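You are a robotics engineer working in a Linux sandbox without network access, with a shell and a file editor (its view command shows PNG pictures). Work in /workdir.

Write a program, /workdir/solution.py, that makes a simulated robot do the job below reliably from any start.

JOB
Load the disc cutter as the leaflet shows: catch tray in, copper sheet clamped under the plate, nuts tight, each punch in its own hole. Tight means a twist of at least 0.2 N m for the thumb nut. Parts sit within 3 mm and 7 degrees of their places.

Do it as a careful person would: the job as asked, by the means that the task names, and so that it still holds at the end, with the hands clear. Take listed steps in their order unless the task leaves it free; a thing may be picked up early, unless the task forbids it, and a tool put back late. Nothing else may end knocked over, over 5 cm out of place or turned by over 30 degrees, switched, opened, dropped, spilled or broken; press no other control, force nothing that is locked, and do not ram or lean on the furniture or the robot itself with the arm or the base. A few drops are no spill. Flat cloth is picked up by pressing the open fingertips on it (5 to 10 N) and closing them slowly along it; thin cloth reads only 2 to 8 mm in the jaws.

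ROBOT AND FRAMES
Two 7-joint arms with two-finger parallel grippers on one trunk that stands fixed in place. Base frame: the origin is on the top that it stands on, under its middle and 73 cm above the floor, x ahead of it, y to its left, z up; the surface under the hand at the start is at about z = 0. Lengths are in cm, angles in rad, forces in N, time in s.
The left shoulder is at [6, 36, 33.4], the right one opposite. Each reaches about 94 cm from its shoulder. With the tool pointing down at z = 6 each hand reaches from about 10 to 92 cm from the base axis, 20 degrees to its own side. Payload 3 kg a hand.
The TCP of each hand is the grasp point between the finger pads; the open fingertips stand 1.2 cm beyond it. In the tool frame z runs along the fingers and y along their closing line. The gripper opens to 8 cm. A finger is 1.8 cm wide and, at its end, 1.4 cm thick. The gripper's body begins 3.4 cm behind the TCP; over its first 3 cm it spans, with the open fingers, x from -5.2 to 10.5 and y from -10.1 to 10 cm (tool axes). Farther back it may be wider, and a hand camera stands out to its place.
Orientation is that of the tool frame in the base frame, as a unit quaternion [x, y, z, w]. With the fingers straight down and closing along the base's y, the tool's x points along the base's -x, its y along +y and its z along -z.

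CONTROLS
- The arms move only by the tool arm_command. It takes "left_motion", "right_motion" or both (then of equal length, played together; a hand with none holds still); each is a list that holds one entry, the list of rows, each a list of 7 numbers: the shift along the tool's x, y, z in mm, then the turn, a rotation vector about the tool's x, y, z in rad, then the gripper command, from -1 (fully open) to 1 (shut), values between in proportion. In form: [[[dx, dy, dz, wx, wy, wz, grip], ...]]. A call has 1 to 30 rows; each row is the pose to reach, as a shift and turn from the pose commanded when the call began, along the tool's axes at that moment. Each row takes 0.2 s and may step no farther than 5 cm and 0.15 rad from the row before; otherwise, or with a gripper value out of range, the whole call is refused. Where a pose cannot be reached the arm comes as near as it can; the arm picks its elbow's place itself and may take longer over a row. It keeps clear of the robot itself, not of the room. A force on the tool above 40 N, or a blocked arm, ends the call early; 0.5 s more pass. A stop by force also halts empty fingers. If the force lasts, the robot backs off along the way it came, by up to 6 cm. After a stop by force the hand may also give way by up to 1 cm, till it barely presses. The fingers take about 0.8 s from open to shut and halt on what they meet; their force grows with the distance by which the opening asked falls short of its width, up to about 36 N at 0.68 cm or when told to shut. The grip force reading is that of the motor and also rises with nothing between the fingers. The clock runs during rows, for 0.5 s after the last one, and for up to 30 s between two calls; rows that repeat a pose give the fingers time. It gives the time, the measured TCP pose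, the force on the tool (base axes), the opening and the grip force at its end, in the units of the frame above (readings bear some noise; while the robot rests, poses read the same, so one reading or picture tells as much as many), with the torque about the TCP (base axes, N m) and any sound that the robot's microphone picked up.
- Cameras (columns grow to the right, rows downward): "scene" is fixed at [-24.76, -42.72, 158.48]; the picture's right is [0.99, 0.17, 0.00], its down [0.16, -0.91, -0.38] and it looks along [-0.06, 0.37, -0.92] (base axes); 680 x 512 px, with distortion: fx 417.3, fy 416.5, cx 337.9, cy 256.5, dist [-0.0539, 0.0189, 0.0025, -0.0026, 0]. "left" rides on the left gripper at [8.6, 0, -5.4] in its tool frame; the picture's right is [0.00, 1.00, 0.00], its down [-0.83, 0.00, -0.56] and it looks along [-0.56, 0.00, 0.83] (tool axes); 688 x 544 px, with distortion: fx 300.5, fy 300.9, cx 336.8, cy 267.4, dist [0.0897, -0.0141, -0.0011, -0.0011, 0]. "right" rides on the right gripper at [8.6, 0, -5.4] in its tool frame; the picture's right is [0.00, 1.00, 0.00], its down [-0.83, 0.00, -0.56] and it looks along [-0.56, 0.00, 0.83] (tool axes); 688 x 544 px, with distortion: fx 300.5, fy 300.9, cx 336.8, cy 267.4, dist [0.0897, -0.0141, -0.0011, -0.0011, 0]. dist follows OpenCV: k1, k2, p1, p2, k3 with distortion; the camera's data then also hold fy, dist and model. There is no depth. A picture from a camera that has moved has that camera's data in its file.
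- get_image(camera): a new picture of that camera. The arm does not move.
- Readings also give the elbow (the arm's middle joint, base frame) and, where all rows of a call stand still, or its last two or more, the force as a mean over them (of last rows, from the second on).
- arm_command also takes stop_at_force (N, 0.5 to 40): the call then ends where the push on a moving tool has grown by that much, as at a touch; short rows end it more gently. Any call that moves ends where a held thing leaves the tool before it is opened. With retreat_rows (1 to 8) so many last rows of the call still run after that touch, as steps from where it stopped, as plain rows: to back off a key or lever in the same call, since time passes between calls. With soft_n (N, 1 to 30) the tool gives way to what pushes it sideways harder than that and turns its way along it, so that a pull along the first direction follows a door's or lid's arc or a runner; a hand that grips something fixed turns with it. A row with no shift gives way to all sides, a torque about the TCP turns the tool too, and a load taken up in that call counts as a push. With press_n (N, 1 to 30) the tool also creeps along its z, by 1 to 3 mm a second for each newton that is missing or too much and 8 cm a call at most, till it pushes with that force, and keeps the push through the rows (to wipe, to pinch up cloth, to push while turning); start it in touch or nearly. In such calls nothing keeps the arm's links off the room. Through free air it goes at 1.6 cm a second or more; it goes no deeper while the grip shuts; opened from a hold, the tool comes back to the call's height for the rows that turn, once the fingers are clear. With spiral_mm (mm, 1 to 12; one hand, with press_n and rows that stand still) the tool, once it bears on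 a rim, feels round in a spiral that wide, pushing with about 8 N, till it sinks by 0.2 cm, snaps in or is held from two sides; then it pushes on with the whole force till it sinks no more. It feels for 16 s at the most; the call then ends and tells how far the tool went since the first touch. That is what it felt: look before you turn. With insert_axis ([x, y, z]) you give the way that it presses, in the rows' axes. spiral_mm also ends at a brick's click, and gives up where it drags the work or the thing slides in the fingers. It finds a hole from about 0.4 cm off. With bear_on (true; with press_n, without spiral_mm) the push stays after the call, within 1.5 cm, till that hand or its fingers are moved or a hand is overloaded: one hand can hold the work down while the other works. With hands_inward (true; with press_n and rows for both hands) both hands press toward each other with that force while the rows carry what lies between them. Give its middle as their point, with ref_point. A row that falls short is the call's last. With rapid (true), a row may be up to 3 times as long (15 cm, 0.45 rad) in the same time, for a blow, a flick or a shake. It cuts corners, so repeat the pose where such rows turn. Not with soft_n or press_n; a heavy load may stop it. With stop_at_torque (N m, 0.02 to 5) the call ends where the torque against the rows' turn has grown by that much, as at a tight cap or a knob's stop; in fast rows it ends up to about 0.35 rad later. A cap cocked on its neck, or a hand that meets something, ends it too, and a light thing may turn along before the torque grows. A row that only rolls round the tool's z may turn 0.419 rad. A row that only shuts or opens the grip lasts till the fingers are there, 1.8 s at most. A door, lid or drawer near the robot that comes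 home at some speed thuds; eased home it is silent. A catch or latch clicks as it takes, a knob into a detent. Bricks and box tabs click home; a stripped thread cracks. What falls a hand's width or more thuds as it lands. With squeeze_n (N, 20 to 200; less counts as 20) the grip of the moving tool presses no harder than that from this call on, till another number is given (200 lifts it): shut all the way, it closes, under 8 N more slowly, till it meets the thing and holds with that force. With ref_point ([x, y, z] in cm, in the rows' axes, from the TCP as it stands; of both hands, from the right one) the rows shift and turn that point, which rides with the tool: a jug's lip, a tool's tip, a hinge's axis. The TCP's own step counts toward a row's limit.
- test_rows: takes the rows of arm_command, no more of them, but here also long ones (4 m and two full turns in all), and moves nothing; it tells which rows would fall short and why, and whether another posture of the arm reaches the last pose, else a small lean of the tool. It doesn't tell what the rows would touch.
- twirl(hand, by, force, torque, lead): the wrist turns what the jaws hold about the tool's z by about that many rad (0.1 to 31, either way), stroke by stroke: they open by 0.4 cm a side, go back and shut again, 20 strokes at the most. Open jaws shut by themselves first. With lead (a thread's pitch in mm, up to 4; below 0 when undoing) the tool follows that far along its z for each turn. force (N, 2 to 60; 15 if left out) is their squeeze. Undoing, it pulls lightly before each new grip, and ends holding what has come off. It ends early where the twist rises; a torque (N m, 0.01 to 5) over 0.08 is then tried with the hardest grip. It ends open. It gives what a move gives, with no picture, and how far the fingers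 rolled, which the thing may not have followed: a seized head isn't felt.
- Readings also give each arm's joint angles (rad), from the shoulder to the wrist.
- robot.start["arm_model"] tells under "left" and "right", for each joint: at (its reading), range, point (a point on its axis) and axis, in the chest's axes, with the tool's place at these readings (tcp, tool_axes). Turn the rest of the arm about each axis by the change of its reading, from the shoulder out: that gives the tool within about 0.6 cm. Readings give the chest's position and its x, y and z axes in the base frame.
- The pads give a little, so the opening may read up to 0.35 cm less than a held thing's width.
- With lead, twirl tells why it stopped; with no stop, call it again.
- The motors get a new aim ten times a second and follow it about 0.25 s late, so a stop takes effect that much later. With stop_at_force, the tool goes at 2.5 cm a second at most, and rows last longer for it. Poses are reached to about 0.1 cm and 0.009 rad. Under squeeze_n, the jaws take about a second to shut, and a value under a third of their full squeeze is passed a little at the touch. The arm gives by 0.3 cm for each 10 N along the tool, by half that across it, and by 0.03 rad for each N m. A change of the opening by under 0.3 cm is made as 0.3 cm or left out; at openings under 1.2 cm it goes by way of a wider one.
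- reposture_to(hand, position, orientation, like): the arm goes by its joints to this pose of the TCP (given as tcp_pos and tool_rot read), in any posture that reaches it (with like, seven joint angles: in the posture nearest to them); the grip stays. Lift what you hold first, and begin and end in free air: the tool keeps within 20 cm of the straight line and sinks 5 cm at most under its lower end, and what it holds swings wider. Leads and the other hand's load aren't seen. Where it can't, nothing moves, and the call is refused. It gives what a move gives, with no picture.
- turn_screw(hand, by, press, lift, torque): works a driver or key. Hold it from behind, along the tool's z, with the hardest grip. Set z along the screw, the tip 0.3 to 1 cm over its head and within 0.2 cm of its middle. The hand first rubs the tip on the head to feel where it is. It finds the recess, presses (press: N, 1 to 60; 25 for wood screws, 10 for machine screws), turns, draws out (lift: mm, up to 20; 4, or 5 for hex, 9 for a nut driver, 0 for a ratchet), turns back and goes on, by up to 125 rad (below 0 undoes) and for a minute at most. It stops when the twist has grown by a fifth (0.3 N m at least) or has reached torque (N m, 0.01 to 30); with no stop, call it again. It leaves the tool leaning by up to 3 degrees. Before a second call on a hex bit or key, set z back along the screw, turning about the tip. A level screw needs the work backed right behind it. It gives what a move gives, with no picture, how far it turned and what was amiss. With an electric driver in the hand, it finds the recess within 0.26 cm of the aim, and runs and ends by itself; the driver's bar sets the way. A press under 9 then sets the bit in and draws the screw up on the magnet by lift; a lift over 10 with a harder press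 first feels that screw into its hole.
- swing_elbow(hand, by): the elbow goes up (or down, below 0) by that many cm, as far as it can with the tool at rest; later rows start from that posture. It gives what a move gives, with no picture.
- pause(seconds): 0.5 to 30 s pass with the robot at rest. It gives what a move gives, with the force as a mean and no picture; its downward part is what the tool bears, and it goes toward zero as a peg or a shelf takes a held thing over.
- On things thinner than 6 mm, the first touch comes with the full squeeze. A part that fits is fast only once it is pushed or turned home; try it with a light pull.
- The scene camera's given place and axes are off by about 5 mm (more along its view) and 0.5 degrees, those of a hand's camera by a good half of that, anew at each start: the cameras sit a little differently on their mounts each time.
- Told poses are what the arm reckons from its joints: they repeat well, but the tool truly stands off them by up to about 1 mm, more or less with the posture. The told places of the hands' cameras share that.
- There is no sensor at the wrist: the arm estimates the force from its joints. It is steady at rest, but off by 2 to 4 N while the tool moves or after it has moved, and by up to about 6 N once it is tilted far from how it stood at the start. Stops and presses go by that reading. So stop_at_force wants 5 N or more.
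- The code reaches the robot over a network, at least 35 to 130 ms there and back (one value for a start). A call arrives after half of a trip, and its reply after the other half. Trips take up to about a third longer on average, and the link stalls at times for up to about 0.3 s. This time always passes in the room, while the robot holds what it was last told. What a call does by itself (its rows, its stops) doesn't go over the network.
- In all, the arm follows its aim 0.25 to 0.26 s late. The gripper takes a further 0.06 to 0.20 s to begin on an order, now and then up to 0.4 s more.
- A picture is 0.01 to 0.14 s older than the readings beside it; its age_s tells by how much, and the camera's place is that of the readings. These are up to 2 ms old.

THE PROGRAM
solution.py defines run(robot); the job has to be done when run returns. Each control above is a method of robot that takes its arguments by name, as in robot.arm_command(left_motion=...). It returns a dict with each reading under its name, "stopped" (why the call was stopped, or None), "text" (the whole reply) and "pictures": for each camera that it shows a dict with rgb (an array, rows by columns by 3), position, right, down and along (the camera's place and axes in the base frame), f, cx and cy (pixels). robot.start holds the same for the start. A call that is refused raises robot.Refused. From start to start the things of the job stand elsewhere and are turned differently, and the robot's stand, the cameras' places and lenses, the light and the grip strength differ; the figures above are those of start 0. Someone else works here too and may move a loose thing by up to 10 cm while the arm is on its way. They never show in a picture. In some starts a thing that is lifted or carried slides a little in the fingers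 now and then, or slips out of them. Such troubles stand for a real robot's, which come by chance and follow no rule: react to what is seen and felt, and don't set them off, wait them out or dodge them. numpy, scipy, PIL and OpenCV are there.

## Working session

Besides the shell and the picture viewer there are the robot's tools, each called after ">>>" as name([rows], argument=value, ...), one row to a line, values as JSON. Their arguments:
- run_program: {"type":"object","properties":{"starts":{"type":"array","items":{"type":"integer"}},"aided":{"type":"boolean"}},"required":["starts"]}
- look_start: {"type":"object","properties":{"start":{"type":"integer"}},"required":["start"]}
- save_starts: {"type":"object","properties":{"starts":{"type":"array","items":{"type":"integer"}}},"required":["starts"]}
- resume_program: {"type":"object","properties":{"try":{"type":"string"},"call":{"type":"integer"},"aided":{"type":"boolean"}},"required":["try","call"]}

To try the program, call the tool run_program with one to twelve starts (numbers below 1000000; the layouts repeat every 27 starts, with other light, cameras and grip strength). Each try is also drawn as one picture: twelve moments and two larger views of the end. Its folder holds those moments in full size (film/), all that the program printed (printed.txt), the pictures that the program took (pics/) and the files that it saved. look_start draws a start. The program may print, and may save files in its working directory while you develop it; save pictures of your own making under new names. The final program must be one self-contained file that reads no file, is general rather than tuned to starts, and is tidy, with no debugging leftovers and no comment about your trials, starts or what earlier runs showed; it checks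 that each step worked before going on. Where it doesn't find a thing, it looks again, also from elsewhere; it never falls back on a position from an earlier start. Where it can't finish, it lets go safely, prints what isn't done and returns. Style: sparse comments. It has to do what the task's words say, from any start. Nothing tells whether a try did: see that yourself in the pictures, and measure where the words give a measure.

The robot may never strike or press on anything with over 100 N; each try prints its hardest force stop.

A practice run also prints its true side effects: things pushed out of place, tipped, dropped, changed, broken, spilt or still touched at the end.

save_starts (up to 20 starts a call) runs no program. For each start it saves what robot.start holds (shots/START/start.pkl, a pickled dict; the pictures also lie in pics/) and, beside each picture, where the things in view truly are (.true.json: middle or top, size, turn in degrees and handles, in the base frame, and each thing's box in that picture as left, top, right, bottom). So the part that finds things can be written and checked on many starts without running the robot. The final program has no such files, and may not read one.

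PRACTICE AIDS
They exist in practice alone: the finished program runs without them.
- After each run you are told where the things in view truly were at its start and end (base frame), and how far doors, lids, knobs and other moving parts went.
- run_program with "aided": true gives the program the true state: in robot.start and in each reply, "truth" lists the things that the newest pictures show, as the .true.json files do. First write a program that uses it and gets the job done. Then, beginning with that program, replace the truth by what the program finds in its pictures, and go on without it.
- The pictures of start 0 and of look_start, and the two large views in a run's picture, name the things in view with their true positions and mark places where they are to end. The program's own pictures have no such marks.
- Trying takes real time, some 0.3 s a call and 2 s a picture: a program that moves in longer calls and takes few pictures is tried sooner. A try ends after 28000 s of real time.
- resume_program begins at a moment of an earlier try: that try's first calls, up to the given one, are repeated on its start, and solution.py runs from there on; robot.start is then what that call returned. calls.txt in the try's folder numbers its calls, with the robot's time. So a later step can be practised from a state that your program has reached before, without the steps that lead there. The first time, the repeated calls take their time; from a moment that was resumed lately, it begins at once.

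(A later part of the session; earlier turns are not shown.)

```bash
cd /workdir; python3 - <<'E'
import cv2,numpy as np,pickle
d=pickle.load(open('shots/3/start.pkl','rb'))
im=d['pictures']['scene']['rgb'][:,:,::-1]
cv2.imwrite('v.png',cv2.resize(im,None,fx=2,fy=2,interpolation=cv2.INTER_CUBIC))
E
```

```text
(no output)
```

View /workdir/v.png

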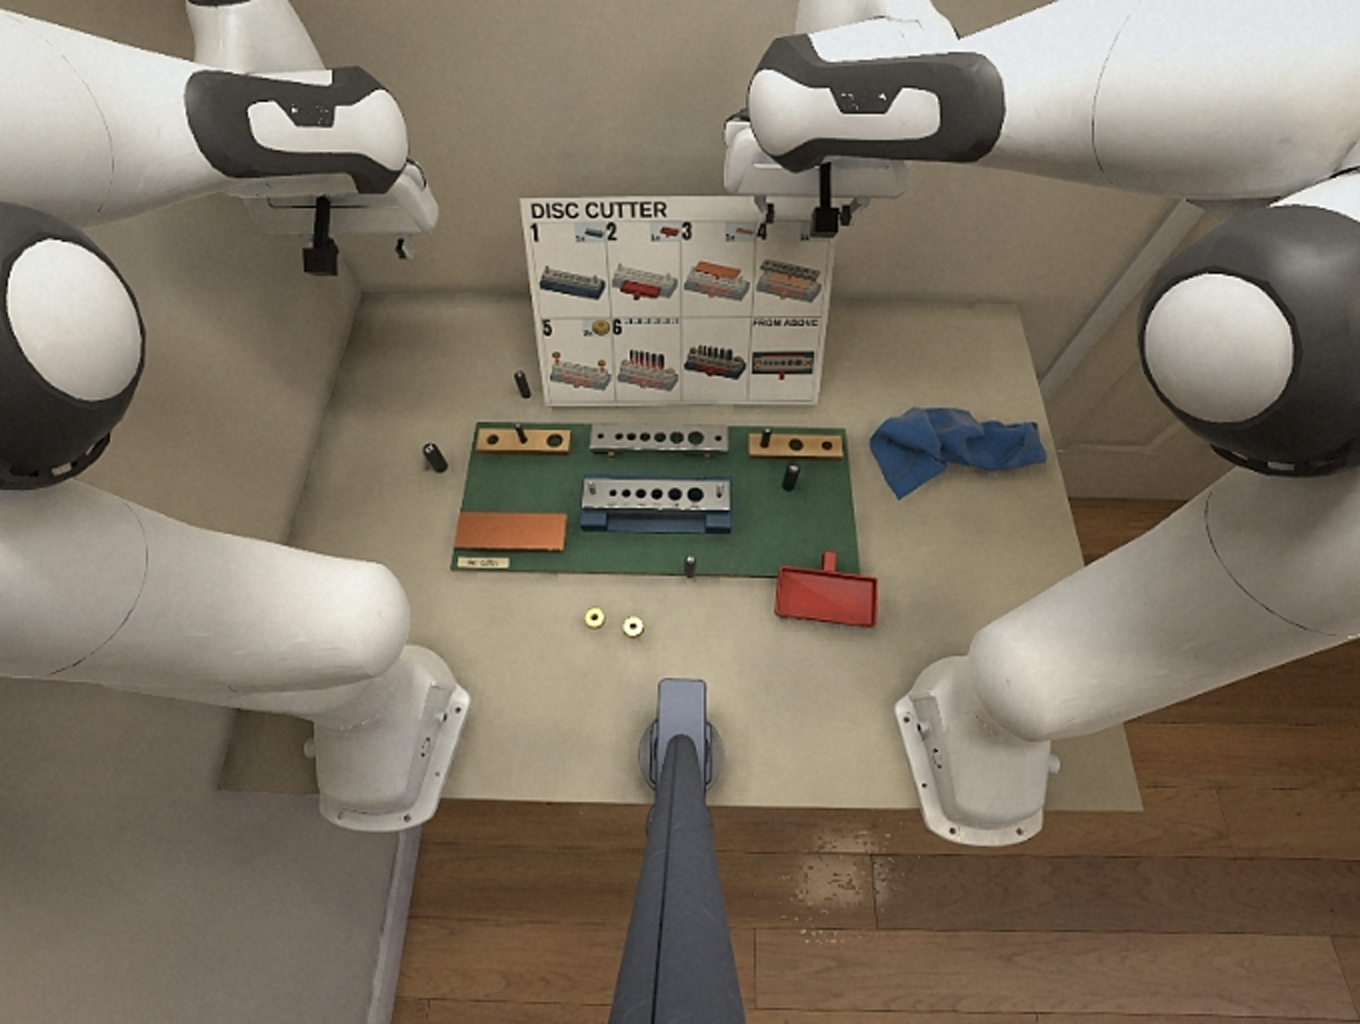

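```bash
cd /workdir; cat > xlib.py <<'E'
import math, pickle
import numpy as np
from scipy.spatial.transform import Rotation as Rot

DOWN = np.diag([-1.0, 1.0, -1.0])
def Rz(a): return Rot.from_euler('z', a, degrees=True).as_matrix()
def Ry(a): return Rot.from_euler('y', a, degrees=True).as_matrix()
def Rx(a): return Rot.from_euler('x', a, degrees=True).as_matrix()

class X:
    def __init__(s, robot):
        s.r = robot; s.last = robot.start; s.grip = {'left': -1, 'right': -1}; s.n = 0
    def pose(s, h):
        return np.array(s.last[h + '_tcp_pos'], float), Rot.from_quat(s.last[h + '_tool_rot']).as_matrix()
    def rows(s, h, p, R, g, step=4.0):
        p0, R0 = s.pose(h)
        d = R0.T @ (np.array(p, float) - p0); w = Rot.from_matrix(R0.T @ R).as_rotvec()
        n = max(1, math.ceil(max(np.linalg.norm(d) / step, np.linalg.norm(w) / 0.14)))
        return [[*(d * 10 * (i + 1) / n).tolist(), *(w * (i + 1) / n).tolist(), g] for i in range(n)]
    def move(s, h, p, R=None, g=None, step=4.0, hold=1, **kw):
        if R is None: R = s.pose(h)[1]
        if g is not None: s.grip[h] = g
        rows = s.rows(h, p, R, s.grip[h], step)
        rows += [rows[-1]] * hold
        s.last = s.r.arm_command(**{h + '_motion': [rows[:30]]}, **kw)
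        q, Q = s.pose(h)
        print(h, 'to', np.round(p, 2), 'at', q, 'rot err %.3f' % np.linalg.norm(Rot.from_matrix(Q.T @ R).as_rotvec()), s.last['stopped'], 'F', s.last[h + '_contact_force'], 'w', s.last[h+'_width'], 't', s.last['time_s'])
        return s.last
    def snap(s, h, name=None):
        r = s.r.get_image(camera=h)
        s.n += 1
        pickle.dump(dict(r, hand=h, state={k: v for k, v in s.last.items() if k not in ('pictures',)}), open(f'snap_{name or s.n}.pkl', 'wb'))
        return r
E
cat > build.sh <<'E'
#!/bin/bash
cat "$@" > /workdir/solution.py
E
chmod +x build.sh
cat > e1.py <<'E'

def run(robot):
    x = X(robot)
    print(dir(robot))
    r = x.move('right', [40, -30, 35], DOWN)
    print(r.keys(), r['pictures'].keys()); print(r['text'])
    x.move('left', [36, 25, 35], DOWN)
    x.move('left', [36, 5, 28], Ry(-25) @ DOWN)
    r = x.snap('left', 'leaf'); print(r.keys(), r['text'])
    x.move('left', [42, 12, 22], Ry(-25) @ DOWN); x.snap('left', 'leafa')
    x.move('left', [42, -6, 22], Ry(-25) @ DOWN); x.snap('left', 'leafb')
    x.move('left', [42, -6, 13], Ry(-25) @ DOWN); x.snap('left', 'leafc')
    x.move('left', [42, 12, 13], Ry(-25) @ DOWN); x.snap('left', 'leafd')
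    x.move('left', [32, 4, 14], DOWN); x.snap('left', 'base')
    x.move('left', [30, 4, 11], Ry(-20) @ DOWN); x.snap('left', 'base2')
    x.move('left', [30, 24, 10], DOWN); x.snap('left', 'cu')
    x.move('left', [24, 24, 7], Ry(-25) @ DOWN); x.snap('left', 'cu2')
    x.move('left', [30, 24, 30], Ry(20) @ DOWN); x.snap('left', 'top')
    x.move('right', [24, -19, 12], DOWN); x.snap('right', 'tray')
E
./build.sh xlib.py e1.py
```

```text
(no output)
```

>>> run_program(starts=[3], aided=true)

```text
start 3: the program ran to its end; ended at 24 s after 24 calls; force stops 0; side effects: none; picture: runs/004_start3/film.png
truly, at the start (base frame, cm): catch tray middle [21.9, -19.0, 1.6], turned 84.0 degrees; copper sheet middle [29.0, 24.1, 2.2], turned -90.0 degrees; guide plate middle [44.1, 4.1, 2.3], turned -90.0 degrees; ten millimetre punch middle [43.6, 24.1, 3.5], turned -90.0 degrees; twelve millimetre punch middle [43.6, -11.3, 3.5], turned -90.0 degrees; fourteen millimetre punch middle [23.7, -0.7, 3.5], turned 76.0 degrees; sixteen millimetre punch middle [53.3, 25.4, 2.6], turned -131.0 degrees; nineteen millimetre punch middle [37.5, -14.7, 3.5], turned -101.0 degrees; twenty-two millimetre punch middle [40.1, 36.5, 2.6], turned 143.0 degrees; thumb nut middle [17.1, 11.7, 0.8], turned 137.0 degrees; thumb nut middle [16.0, 6.6, 0.8], turned -102.0 degrees; leaflet middle [61.0, 1.3, 13.3], turned -88.0 degrees; disc cutter base middle [33.6, 4.1, 4.5], turned -90.0 degrees; green work board middle [35.6, 4.1, 1.2], turned -90.0 degrees; blue cloth middle [45.1, -41.9, 1.6], its own corners [[49.8, -51.9, 0.5], [44.6, -42.2, 0.1], [36.0, -30.8, 0.1], [51.8, -43.8, 0.1]], 26% lying open
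truly, at the end (base frame, cm): catch tray middle [21.9, -19.0, 1.6], turned 84.0 degrees; copper sheet middle [29.0, 24.1, 2.2], turned -90.0 degrees; guide plate middle [44.1, 4.1, 2.3], turned -90.0 degrees; ten millimetre punch middle [43.6, 24.1, 3.5], turned -90.0 degrees; twelve millimetre punch middle [43.6, -11.3, 3.5], turned -90.0 degrees; fourteen millimetre punch middle [23.7, -0.7, 3.5], turned 76.0 degrees; sixteen millimetre punch middle [53.3, 25.4, 2.6], turned -131.0 degrees; nineteen millimetre punch middle [37.5, -14.7, 3.5], turned -101.0 degrees; twenty-two millimetre punch middle [40.1, 36.5, 2.6], turned 143.0 degrees; thumb nut middle [17.1, 11.7, 0.8], turned 137.0 degrees; thumb nut middle [16.0, 6.6, 0.8], turned -102.0 degrees; disc cutter base middle [33.6, 4.1, 4.5], turned -90.0 degrees; green work board middle [35.6, 4.1, 1.2], turned -90.0 degrees; blue cloth middle [45.1, -41.9, 1.6], its own corners [[49.8, -51.9, 0.5], [44.6, -42.2, 0.1], [36.0, -30.8, 0.1], [51.8, -43.8, 0.1]], 26% lying open; leaflet middle [61.0, 1.3, 13.3], turned -88.0 degrees
-0.1] w 8.0 t 2.0
dict_keys(['stopped', 'text', 'time_s', 'left_tcp_pos', 'left_tool_rot', 'left_contact_force', 'left_ft_torque', 'left_width', 'left_finger_force', 'left_joint angles', 'left_elbow', 'right_tcp_pos', 'right_tool_rot', 'right_contact_force', 'right_ft_torque', 'right_width', 'right_finger_force', 'right_joint angles', 'right_elbow', "right joints allow a turn about the tool's z of", 'chest position', 'chest axes', 'head pan, tilt', 'truth', 'pictures']) dict_keys([])
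time_s: 2.0
left_tcp_pos: [54.03, 39.03, 29.0]
left_tool_rot: [0.0, 1.0, 0.0, -0.001]
left_contact_force: [-0.2, -1.0, 0.0]
left_ft_torque: [0.11, 0.1, -0.08]
left_width: 8.0
left_finger_force: 0.0
left_joint angles: [-0.075, -0.147, 0.01, 2.353, 0.002, 0.937, -0.065]
left_elbow: [9.59, 36.19, 65.91]
right_tcp_pos: [40.02, -30.0, 34.98]
right_tool_rot: [0.001, 1.0, 0.001, 0.001]
right_contact_force: [0.1, 1.2, -0.1]
right_ft_torque: [0.21, -0.13, 0.04]
right_width: 8.0
right_finger_force: 0.2
right_joint angles: [0.225, -0.658, -0.045, 2.639, -0.03, 1.159, 0.202]
right_elbow: [-6.41, -39.2, 63.4]
right joints allow a turn about the tool's z of: [2.793, -4.712]
chest position: [-0.01, 0.0, 33.42]
chest axes: [[1.0, -0.0002, 0.0], [0.0002, 1.0, 0.0], [0.0, 0.0, 1.0]]
head pan, tilt: [0.026, 1.115]
left to [36 25 35] at [35.97 24.98 35.  ] rot err 0.003 None F [1.5, -0.6, -1.6] w 8.0 t 4.0
left to [36  5 28] at [36.05  5.04 28.1 ] rot err 0.004 None F [-0.9, 1.2, -2.4] w 8.0 t 6.0
dict_keys(['stopped', 'text', 'taken', 'truth', 'pictures']) taken
left to [42 12 22] at [41.99 11.94 21.98] rot err 0.005 None F [-1.8, -0.8, -1.4] w 8.0 t 7.4
left to [42 -6 22] at [41.99 -5.98 21.94] rot err 0.005 None F [-0.8, -0.6, -2.2] w 8.0 t 9.3
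left to [42 -6 13] at [41.93 -6.03 12.95] rot err 0.007 None F [-0.3, -0.3, -1.9] w 8.0 t 10.7
left to [42 12 13] at [41.94 12.06 13.08] rot err 0.004 None F [-1.5, -2.0, -3.0] w 8.0 t 12.6
left to [32  4 14] at [32.05  3.97 14.  ] rot err 0.007 None F [0.6, -0.9, -2.2] w 8.0 t 14.2
left to [30  4 11] at [30.09  3.96 10.95] rot err 0.010 None F [-0.1, -0.5, -1.6] w 8.0 t 15.7
left to [30 24 10] at [29.95 23.9  10.05] rot err 0.007 None F [-0.8, -0.7, -1.3] w 8.0 t 18.0
left to [24 24  7] at [29.47 23.91  9.82] rot err 0.394 None F [0.2, -0.4, -0.1] w 8.0 t 18.9
left to [30 24 30] at [30.16 24.18 29.96] rot err 0.005 None F [0.3, -2.2, -1.0] w 8.0 t 21.1
right to [ 24 -19  12] at [ 26.59 -20.64  15.57] rot err 0.007 None F [-1.2, -0.9, 0.6] w 8.0 t 23.9
```

```bash
cd /workdir; ls . runs/004_start3 runs/004_start3/pics runs/004_start3/film; cat runs/004_start3/calls.txt | cut -c1-200 | head -30
```

```text
.:
build.sh
e1.py
pics
runs
shots
solution.py
start0
summ.py
summ2.py
v.png
xlib.py

runs/004_start3:
calls.txt
film
film.png
pics
printed.txt
snap_base.pkl
snap_base2.pkl
snap_cu.pkl
snap_cu2.pkl
snap_leaf.pkl
snap_leafa.pkl
snap_leafb.pkl
snap_leafc.pkl
snap_leafd.pkl
snap_top.pkl
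snap_tray.pkl
solution.py

runs/004_start3/film:
00_0s.png
01_0s.png
02_6s.png
03_6s.png
04_13s.png
05_13s.png
06_18s.png
07_18s.png
08_24s.png
09_24s.png
10_24s.png
11_24s.png

runs/004_start3/pics:
000_left.json
000_left.png
000_right.json
000_right.png
000_scene.json
000_scene.png
005_left.json
005_left.png
007_left.json
007_left.png
009_left.json
009_left.png
011_left.json
011_left.png
014_left.json
014_left.png
016_left.json
016_left.png
018_left.json
018_left.png
021_left.json
021_left.png
023_left.json
023_left.png
025_left.json
025_left.png
028_right.json
028_right.png
1 2.0 s arm_command
2 4.0 s arm_command
3 6.0 s arm_command
4 6.0 s get_image
5 7.4 s arm_command
6 7.5 s get_image
7 9.3 s arm_command
8 9.3 s get_image
9 10.7 s arm_command
10 10.8 s get_image
11 12.6 s arm_command
12 12.7 s get_image
13 14.2 s arm_command
14 14.3 s get_image
15 15.7 s arm_command
16 15.8 s get_image
17 18.0 s arm_command
18 18.1 s get_image
19 18.9 s arm_command
20 19.0 s get_image
21 21.1 s arm_command
22 21.1 s get_image
23 23.9 s arm_command
24 24.0 s get_image
```

```bash
cd /workdir; cat > show.py <<'E'
import sys,cv2,pickle,numpy as np
def load(f):
    if f.endswith('.pkl'):
        d=pickle.load(open(f,'rb')); p=list(d['pictures'].values())[0]; return p['rgb'][:,:,::-1].copy()
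    return cv2.imread(f)
if __name__=='__main__':
    sc=float(sys.argv[1]); cols=int(sys.argv[2])
    ims=[cv2.resize(load(f)[::-1,::-1],None,fx=sc,fy=sc,interpolation=cv2.INTER_CUBIC if sc>=1 else cv2.INTER_AREA) for f in sys.argv[3:]]
    while len(ims)%cols: ims.append(np.zeros_like(ims[0]))
    cv2.imwrite('v.png',np.vstack([np.hstack(ims[i:i+cols]) for i in range(0,len(ims),cols)]))
E
R=runs/004_start3; python3 show.py 1.2 2 $R/snap_leafa.pkl $R/snap_leafb.pkl $R/snap_leafd.pkl $R/snap_leafc.pkl
```

```text
(no output)
```

View /workdir/v.png

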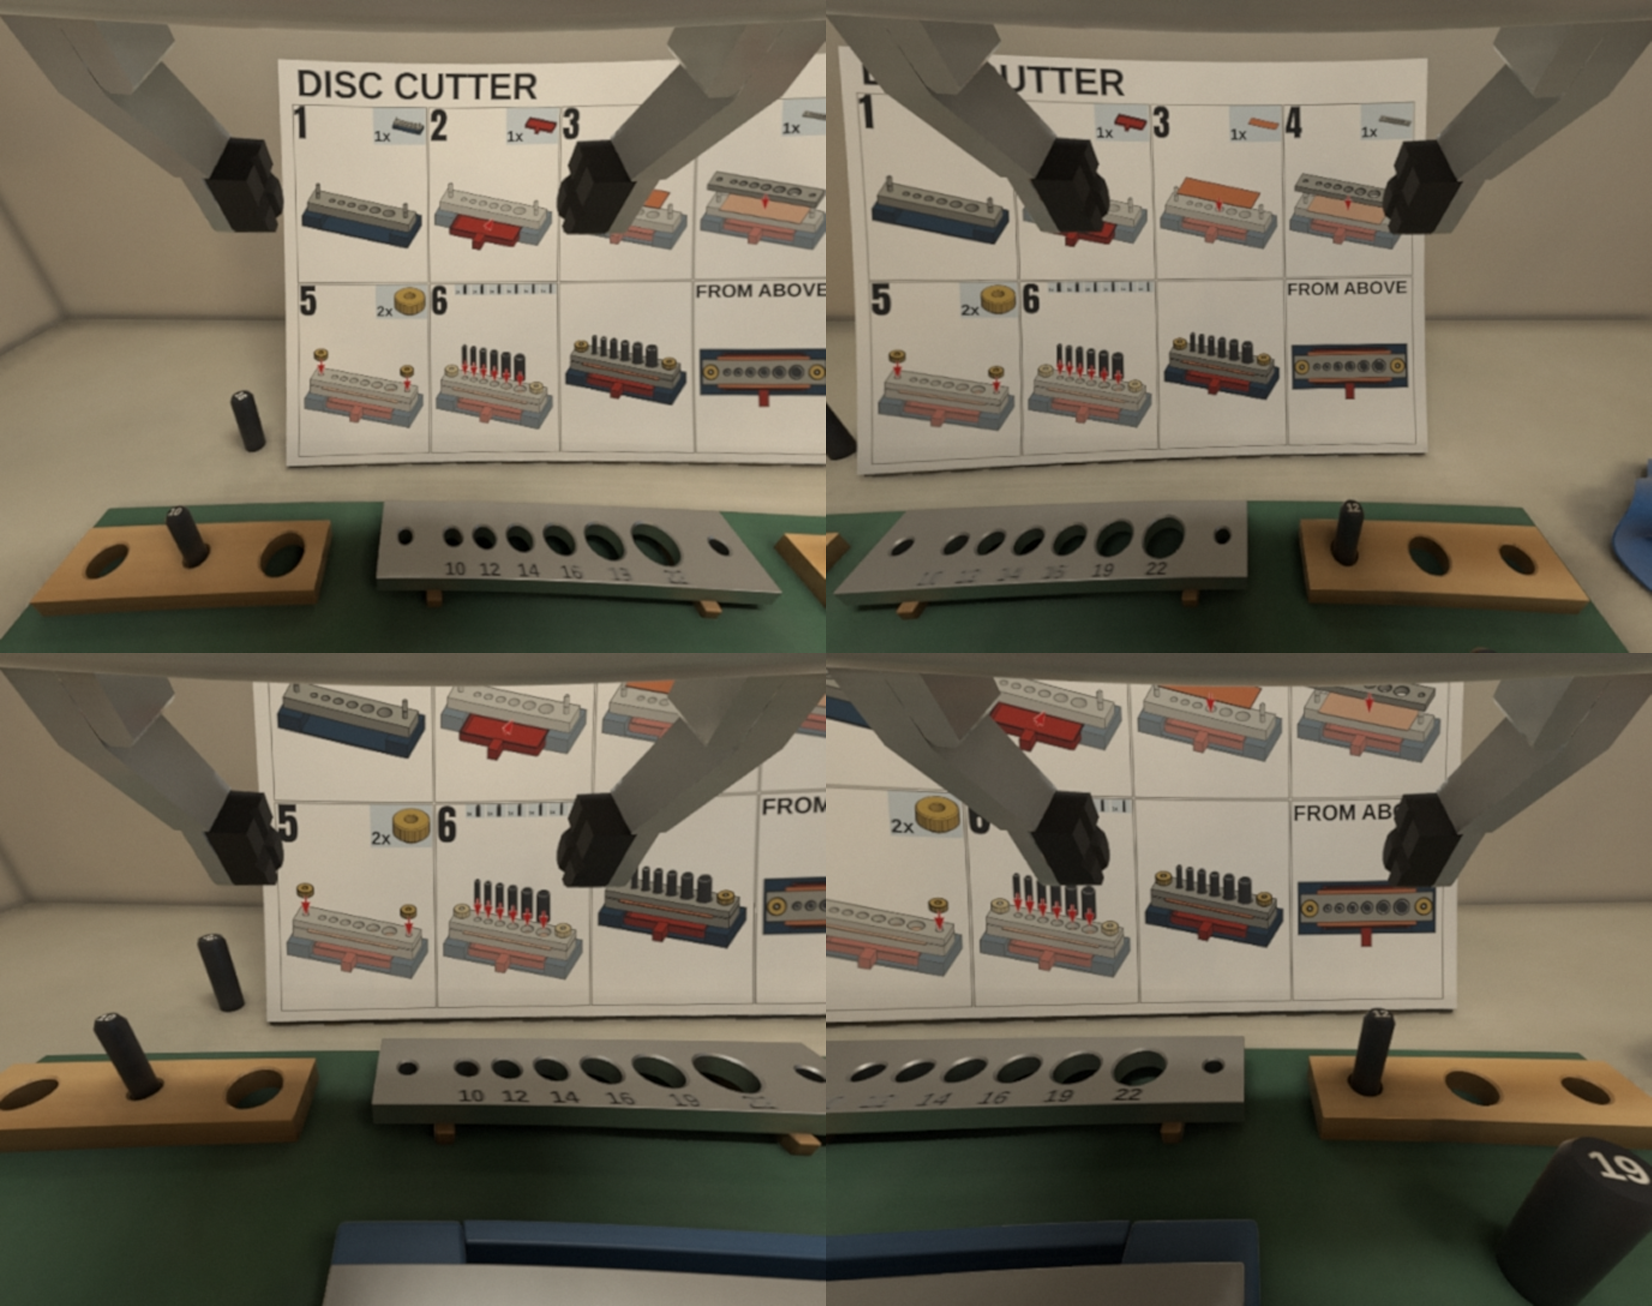

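```bash
cd /workdir; R=runs/004_start3; python3 show.py 1.0 2 $R/snap_base.pkl $R/snap_base2.pkl $R/snap_cu.pkl $R/snap_top.pkl $R/snap_tray.pkl $R/snap_leaf.pkl
```

```text
(no output)
```

View /workdir/v.png

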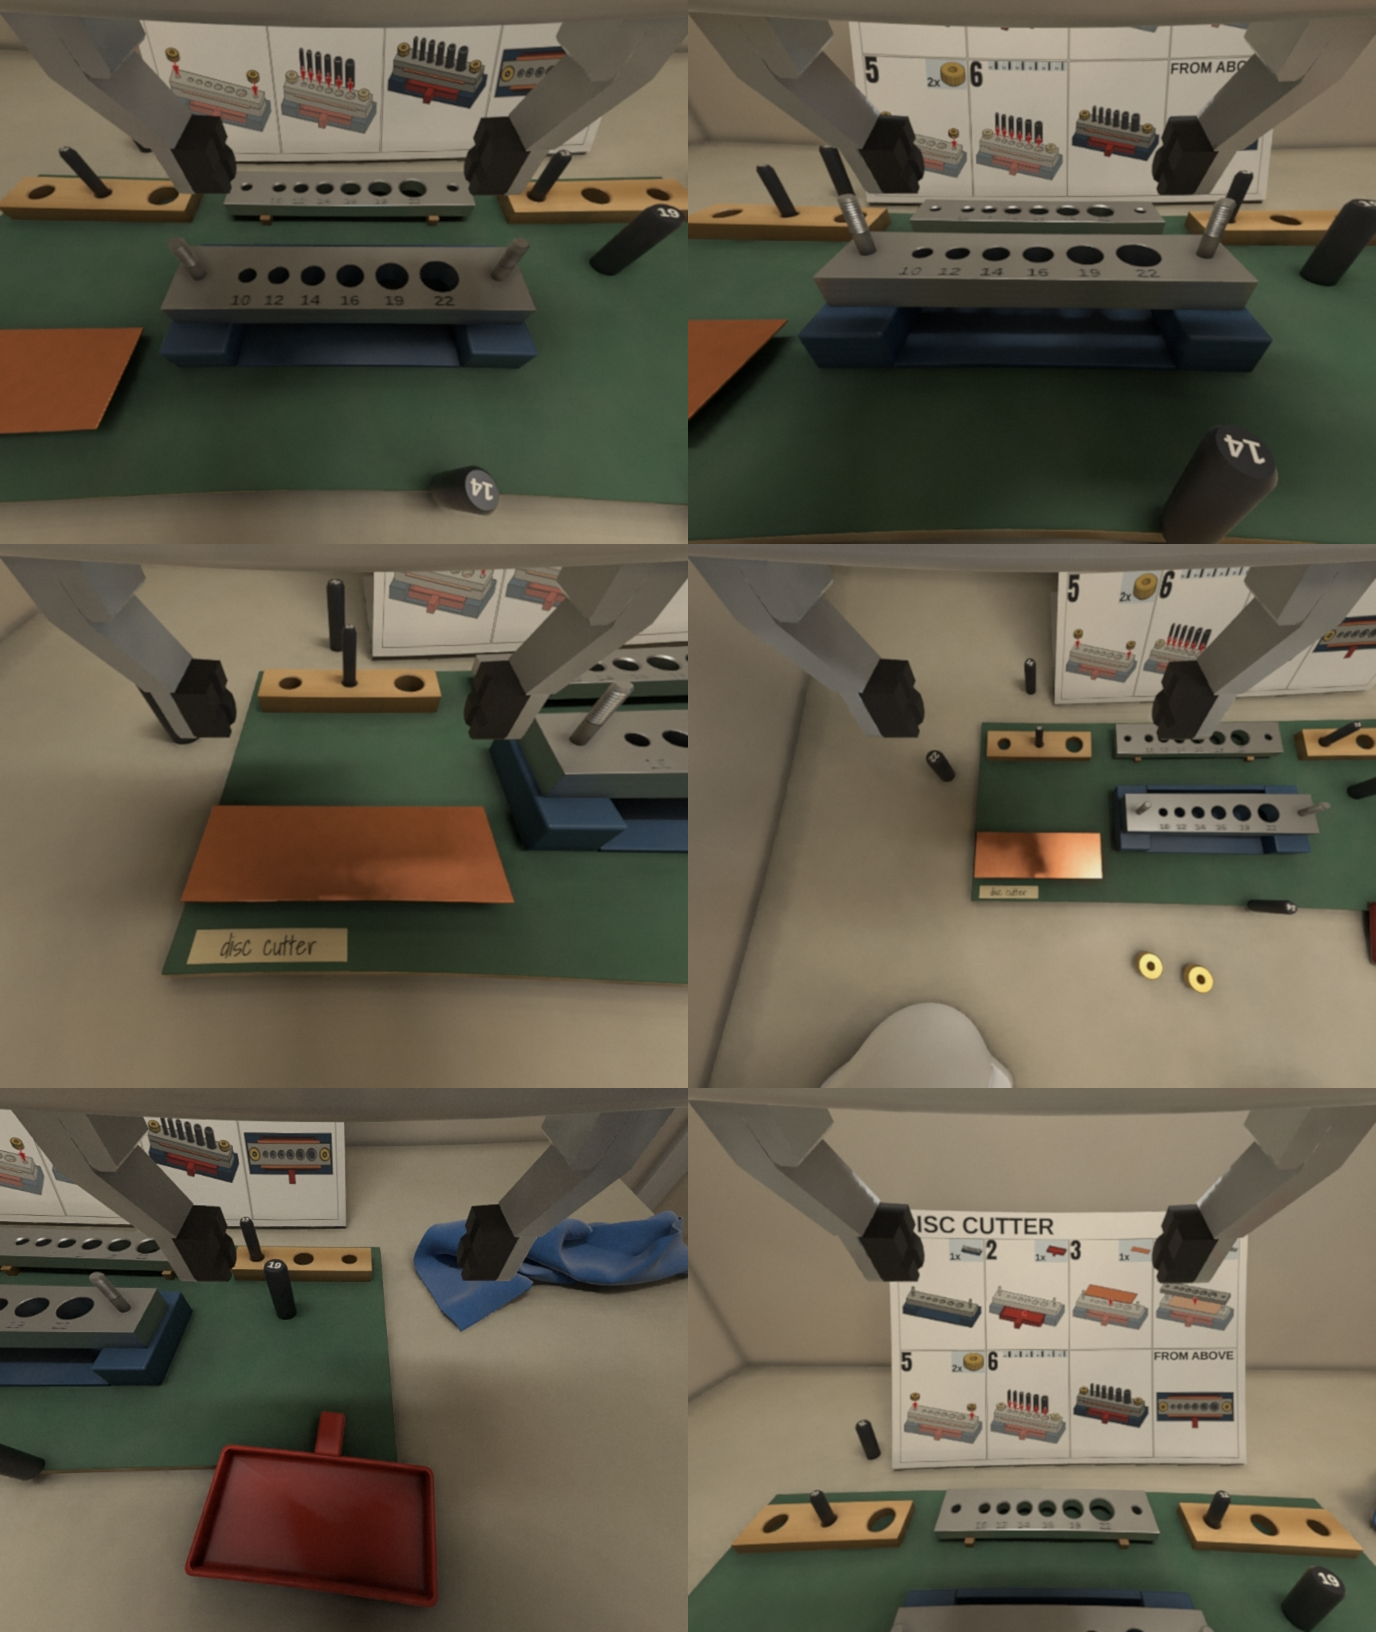

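```bash
cd /workdir
python3 -c "
import cv2
im=cv2.imread('runs/004_start3/film.png'); print(im.shape)
im=cv2.imread('runs/004_start3/film/06_18s.png'); print(im.shape)
"
```

```text
(1000, 1280, 3)
(400, 640, 3)
```

View /workdir/runs/004_start3/film.png

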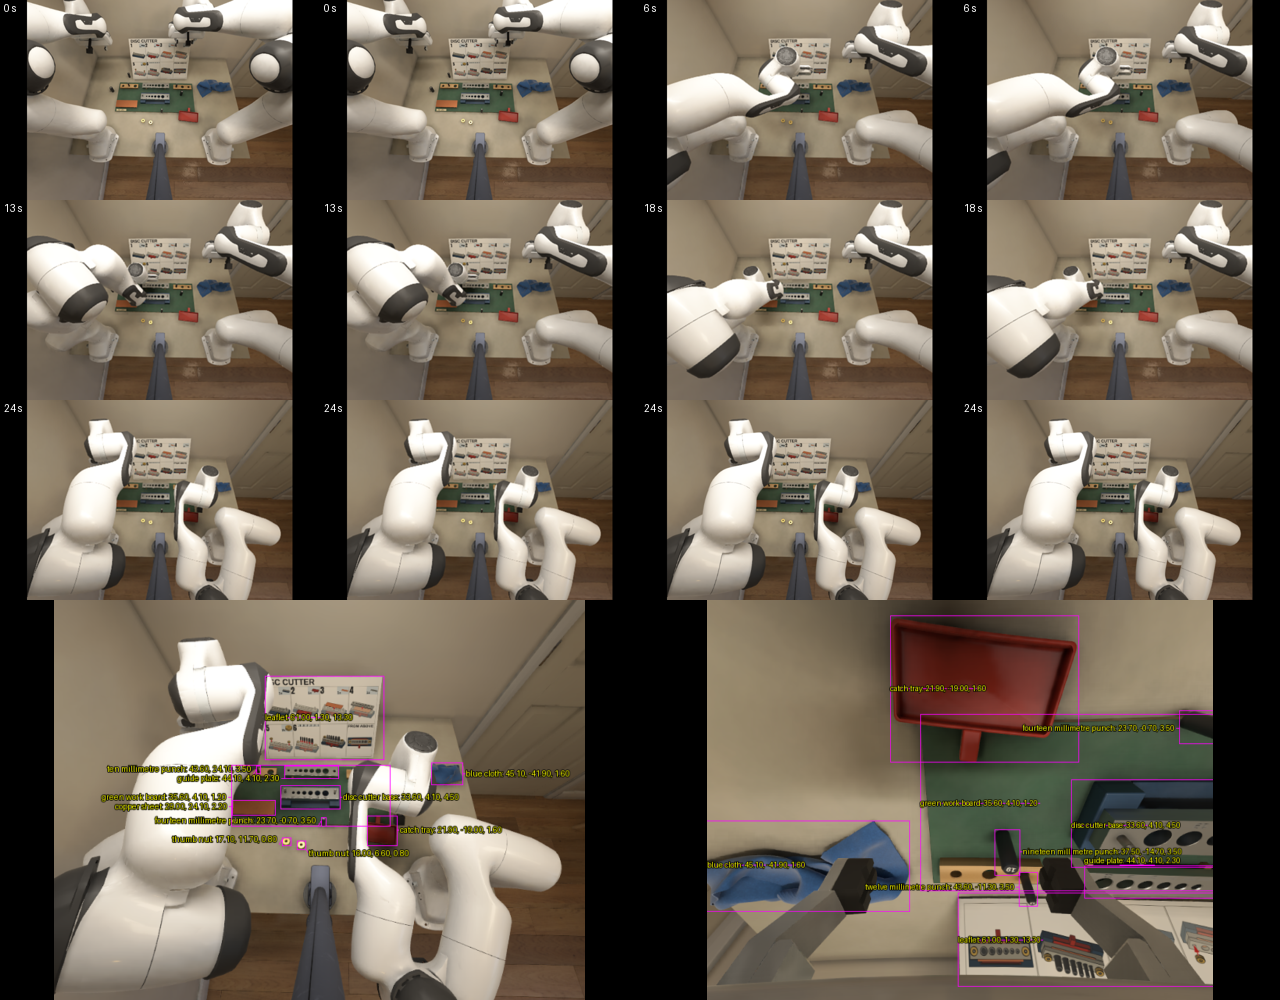

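```bash
cd /workdir; cat > e2.py <<'E'

def run(robot):
    x = X(robot)
    x.move('right', [35, -10, 30], DOWN)
    x.move('left', [38, 24, 35], DOWN)
    x.move('left', [35, 14, 36], Rz(-90) @ Ry(-56) @ DOWN); x.snap('left', 'h0')
    x.move('right', [35, -10, 30], Rz(90) @ DOWN); x.snap('left', 'h1')
    x.move('right', [35, -10, 30], Rz(180) @ DOWN, g=1); x.snap('left', 'h2')
    x.move('right', [35, -25, 35], Rz(30) @ DOWN, g=-1)
    x.move('left', [35, 14, 30], DOWN)
    r = robot.test_rows(left_motion=[x.rows('left', [24, 24, 7], Ry(-25) @ DOWN, -1)])
    print({k: v for k, v in r.items() if k != 'truth'})
    r = robot.test_rows(left_motion=[x.rows('left', [8, 3, 7], DOWN, -1)])
    print(r['text'])
    k = 0
    for p, R in [([38, 4, 13], DOWN), ([33.6, 4, 13], Rz(-90) @ DOWN), ([33.6, -5, 11], Rz(-90) @ DOWN), ([30, 4, 15], Rz(-170) @ DOWN), ([33.6, 4, 14], Rz(-90) @ DOWN), ([33.6, 4, 13], Rz(50) @ DOWN),
                 ([27, 8, 10], Ry(-30) @ DOWN), ([33, 7, 20], Ry(25) @ DOWN), ([43, 4, 12], Ry(15) @ DOWN), ([42, 4, 11], Rz(-90) @ DOWN)]:
        x.move('left', p, R); x.snap('left', f'b{k}'); k += 1
    x.move('left', [30, 4, 16], Rz(-90) @ DOWN)
    k = 0
    for p, R in [([24, -18, 10], Rz(-60) @ DOWN), ([24, -19, 10], Rz(-130) @ DOWN), ([27, -19, 10], Rz(0) @ DOWN), ([21, -12, 9], Rz(-90) @ Ry(-25) @ DOWN)]:
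        x.move('left', p, R); x.snap('left', f't{k}'); k += 1
    x.move('left', [30, 0, 16], Rz(-90) @ DOWN)
    x.move('left', [40, 28, 30], Rz(0) @ DOWN)
    x.move('right', [28, 0, 16], Rz(90) @ DOWN)
    x.move('right', [19, 7, 8], Rz(90) @ DOWN); x.snap('right', 'n0')
    x.move('right', [17, 8, 5], Rz(100) @ DOWN); x.snap('right', 'n1')
    x.move('right', [26, 15, 10], Rz(90) @ Ry(-30) @ DOWN); x.snap('right', 'c0')
E
./build.sh xlib.py e2.py
```

```text
(no output)
```

>>> run_program(starts=[3])

```text
start 3: the program ran to its end; ended at 77 s after 50 calls; force stops 0; side effects: none; picture: runs/005_start3/film.png
truly, at the start (base frame, cm): catch tray middle [21.9, -19.0, 1.6], turned 84.0 degrees; copper sheet middle [29.0, 24.1, 2.2], turned -90.0 degrees; guide plate middle [44.1, 4.1, 2.3], turned -90.0 degrees; ten millimetre punch middle [43.6, 24.1, 3.5], turned -90.0 degrees; twelve millimetre punch middle [43.6, -11.3, 3.5], turned -90.0 degrees; fourteen millimetre punch middle [23.7, -0.7, 3.5], turned 76.0 degrees; sixteen millimetre punch middle [53.3, 25.4, 2.6], turned -131.0 degrees; nineteen millimetre punch middle [37.5, -14.7, 3.5], turned -101.0 degrees; twenty-two millimetre punch middle [40.1, 36.5, 2.6], turned 143.0 degrees; thumb nut middle [17.1, 11.7, 0.8], turned 137.0 degrees; thumb nut middle [16.0, 6.6, 0.8], turned -102.0 degrees; leaflet middle [61.0, 1.3, 13.3], turned -88.0 degrees; disc cutter base middle [33.6, 4.1, 4.5], turned -90.0 degrees; green work board middle [35.6, 4.1, 1.2], turned -90.0 degrees; blue cloth middle [45.1, -41.9, 1.6], its own corners [[49.8, -51.9, 0.5], [44.6, -42.2, 0.1], [36.0, -30.8, 0.1], [51.8, -43.8, 0.1]], 26% lying open
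truly, at the end (base frame, cm): catch tray middle [21.9, -19.0, 1.6], turned 84.0 degrees; copper sheet middle [29.0, 24.1, 2.2], turned -90.0 degrees; guide plate middle [44.1, 4.1, 2.3], turned -90.0 degrees; ten millimetre punch middle [43.6, 24.1, 3.5], turned -90.0 degrees; sixteen millimetre punch middle [53.3, 25.4, 2.6], turned -131.0 degrees; nineteen millimetre punch middle [37.5, -14.7, 3.5], turned -101.0 degrees; twenty-two millimetre punch middle [40.1, 36.5, 2.6], turned 143.0 degrees; thumb nut middle [17.1, 11.7, 0.8], turned 137.0 degrees; thumb nut middle [16.0, 6.6, 0.8], turned -102.0 degrees; disc cutter base middle [33.6, 4.1, 4.5], turned -90.0 degrees; green work board middle [35.6, 4.1, 1.2], turned -90.0 degrees; leaflet middle [61.0, 1.3, 13.3], turned -88.0 degrees
ned by [0.175, 0.192, 0.087] rad about the base axes)', 'left hand would fall short': 'row 4, 5, 6, 7 (row 4: joint 2, 4 at its end (1 is at the shoulder); short by 1.9 cm and 0.035 rad; no clear posture reaches the last pose from here; it does with the tool turned by [0.175, 0.192, 0.087] rad about the base axes)', 'pictures': {}}
every row is in reach
left to [38  4 13] at [38.    4.09 12.87] rot err 0.007 None F [0.1, -0.2, 0.3] w 8.0 t 23.1
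left to [33.6  4.  13. ] at [33.61  3.92 13.08] rot err 0.008 None F [2.0, -1.1, -1.1] w 8.0 t 26.4
left to [33.6 -5.  11. ] at [33.55 -4.97 10.98] rot err 0.006 None F [0.7, 0.2, -1.0] w 8.0 t 27.8
left to [30  4 15] at [30.05  4.03 14.96] rot err 0.005 None F [1.1, -1.6, -2.0] w 8.0 t 30.7
left to [33.6  4.  14. ] at [33.58  3.95 14.  ] rot err 0.009 None F [-0.4, -1.4, 0.1] w 8.0 t 33.6
left to [33.6  4.  13. ] at [33.59  4.   13.02] rot err 0.003 None F [-0.1, -0.8, -0.5] w 8.0 t 38.0
left to [27  8 10] at [26.97  8.11 10.04] rot err 0.005 None F [-0.1, -1.5, -1.3] w 8.0 t 40.7
left to [33  7 20] at [33.1   6.92 19.86] rot err 0.006 None F [0.5, -1.8, -1.1] w 8.0 t 42.9
left to [43  4 12] at [42.97  4.05 12.02] rot err 0.002 None F [-1.0, -1.0, -0.5] w 8.0 t 44.6
left to [42  4 11] at [41.97  3.91 11.05] rot err 0.007 None F [1.1, -1.1, -0.1] w 8.0 t 47.9
left to [30  4 16] at [30.02  4.05 15.97] rot err 0.004 None F [1.0, -1.0, -2.5] w 8.0 t 49.5
left to [ 24 -18  10] at [ 23.96 -17.99  10.01] rot err 0.005 None F [2.3, 0.0, -1.5] w 8.0 t 51.8
left to [ 24 -19  10] at [ 24.01 -19.04  10.07] rot err 0.002 None F [0.3, -0.9, 0.2] w 8.0 t 54.5
left to [ 27 -19  10] at [ 26.68 -19.02   9.98] rot err 0.259 None F [-1.3, -1.4, -1.4] w 8.0 t 60.1
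left to [ 21 -12   9] at [ 21.02 -12.03   9.11] rot err 0.003 None F [0.4, -0.7, 0.2] w 8.0 t 63.2
left to [30  0 16] at [30.02  0.09 15.92] rot err 0.007 None F [-0.5, -2.1, -1.5] w 8.0 t 65.5
left to [40 28 30] at [37.71 21.66 26.54] rot err 0.350 stopped in row 11 (left hand): the arm was blocked (forearm on something outside); the commanded pose is now the measured one F [0.5, -1.8, -1.2] w 8.0 t 69.3
right to [28  0 16] at [27.95  0.06 16.02] rot err 0.006 None F [0.7, 0.0, 1.0] w 8.0 t 71.9
right to [19  7  8] at [19.05  6.93  7.94] rot err 0.005 None F [-0.6, -0.7, 0.7] w 8.0 t 73.5
right to [17  8  5] at [16.99  8.05  5.07] rot err 0.007 None F [0.9, 0.3, 2.3] w 8.0 t 74.8
right to [26 15 10] at [26.03 14.95  9.99] rot err 0.007 None F [-0.7, -0.6, -0.9] w 8.0 t 76.4
```

```bash
cd /workdir; R=runs/005_start3; head -9 $R/printed.txt | cut -c1-420; python3 - <<'E'
import pickle,glob
for n in 'h0 h1 h2 b0 b1 b2 b3 b4 b5 b6 b7 b8 b9 t0 t1 t2 t3 n0 n1 c0'.split():
    d=pickle.load(open(f'runs/005_start3/snap_{n}.pkl','rb')); s=d['state']
    h='right' if n[0] in 'nc' else 'left'
    print(n,s[h+'_joint angles'],s[h+'_elbow'])
print(s['left_joint angles'],s['left_elbow'],s['left_tcp_pos'])
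E
python3 show.py 1.0 2 $R/snap_h0.pkl $R/snap_h1.pkl $R/snap_h2.pkl $R/snap_c0.pkl
```

```text
right to [ 35 -10  30] at [ 35.   -10.02  29.98] rot err 0.003 None F [0.3, 0.8, 0.2] w 8.0 t 2.0
left to [38 24 35] at [37.97 24.05 35.02] rot err 0.003 None F [1.6, -0.9, -1.7] w 8.0 t 4.0
left to [35 14 36] at [36.73 19.29 35.39] rot err 0.906 stopped in row 8 (left hand): the arm was blocked (forearm on something outside); the commanded pose is now the measured one F [0.5, 0.5, -0.3] w 8.0 t 7.8
right to [ 35 -10  30] at [35.01 -9.94 29.94] rot err 0.002 None F [-0.5, 0.3, 1.3] w 8.0 t 11.1
right to [ 35 -10  30] at [34.96 -9.98 30.12] rot err 0.003 None F [-1.4, 0.6, 0.0] w 0.0 t 14.3
right to [ 35 -25  35] at [ 35.07 -25.12  34.9 ] rot err 0.004 None F [-0.5, 1.7, -0.1] w 8.0 t 19.0
left to [35 14 30] at [35.   13.99 30.02] rot err 0.004 None F [0.0, -1.1, -1.1] w 8.0 t 21.2
{'stopped': None, 'text': 'left hand would fall short: row 4, 5, 6, 7 (row 4: joint 2, 4 at its end (1 is at the shoulder); short by 1.9 cm and 0.035 rad; no clear posture reaches the last pose from here; it does with the tool turned by [0.175, 0.192, 0.087] rad about the base axes)', 'left hand would fall short': 'row 4, 5, 6, 7 (row 4: joint 2, 4 at its end (1 is at the shoulder); short by 1.9 cm and 0.035 rad; no 
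every row is in reach
h0 [0.435, -0.88, -0.056, 2.889, 0.435, 0.787, -0.595] [-11.11, 44.5, 59.9]
h1 [0.435, -0.88, -0.058, 2.889, 0.435, 0.787, -0.595] [-11.11, 44.5, 59.9]
h2 [0.435, -0.88, -0.058, 2.889, 0.435, 0.787, -0.593] [-11.11, 44.5, 59.9]
b0 [0.059, 0.14, 0.698, 2.557, -0.204, 0.487, 0.929] [16.32, 30.1, 63.8]
b1 [-0.068, 0.054, 0.911, 2.66, -0.091, 0.443, -0.644] [13.19, 29.99, 64.7]
b2 [0.155, 0.356, 0.773, 2.396, -0.499, 0.545, -0.239] [21.5, 27.71, 60.91]
b3 [-0.979, 0.258, 1.82, 2.707, -0.494, 0.55, -1.686] [15.99, 36.61, 64.52]
b4 [-0.923, -0.03, 1.792, 2.653, 0.079, 0.487, -0.768] [10.8, 28.99, 64.89]
b5 [-0.763, -0.389, 1.733, 2.613, 0.733, 0.59, 1.211] [2.1, 21.01, 62.09]
b6 [-0.482, -0.517, 1.927, 2.976, 0.588, -0.08, 0.913] [-6.51, 20.8, 59.48]
b7 [-0.278, -0.087, 0.986, 2.468, 0.389, 1.108, 0.452] [9.59, 29.91, 65.32]
b8 [-0.138, 0.393, 0.796, 2.286, -0.168, 0.792, 0.778] [24.1, 32.62, 60.39]
b9 [-0.316, 0.421, 0.976, 2.421, -0.674, 0.583, -0.367] [24.39, 34.8, 60.42]
t0 [0.499, 0.581, 0.744, 2.115, -0.63, 0.677, 0.621] [23.02, 20.39, 56.5]
t1 [0.351, 0.723, 0.923, 2.056, -0.833, 0.791, -0.478] [26.8, 21.29, 53.81]
t2 [1.911, 0.611, -0.705, 2.047, 0.613, 0.698, 0.55] [3.31, 12.28, 55.69]
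t3 [0.84, 0.419, 0.588, 2.335, 1.707, -0.129, -1.97] [15.39, 18.7, 59.5]
n0 [0.89, 0.258, 0.34, 2.559, -0.264, 0.346, -0.106] [13.7, -22.08, 62.0]
n1 [0.949, 0.361, 0.309, 2.515, -0.386, 0.304, -0.134] [14.68, -19.5, 60.19]
c0 [0.56, 0.476, 0.508, 2.478, -0.328, -0.208, -0.267] [21.63, -21.49, 58.21]
[0.757, -0.562, -0.342, 2.772, -0.23, 0.929, 0.257] [0.41, 45.1, 64.31] [37.71, 21.65, 26.54]
```

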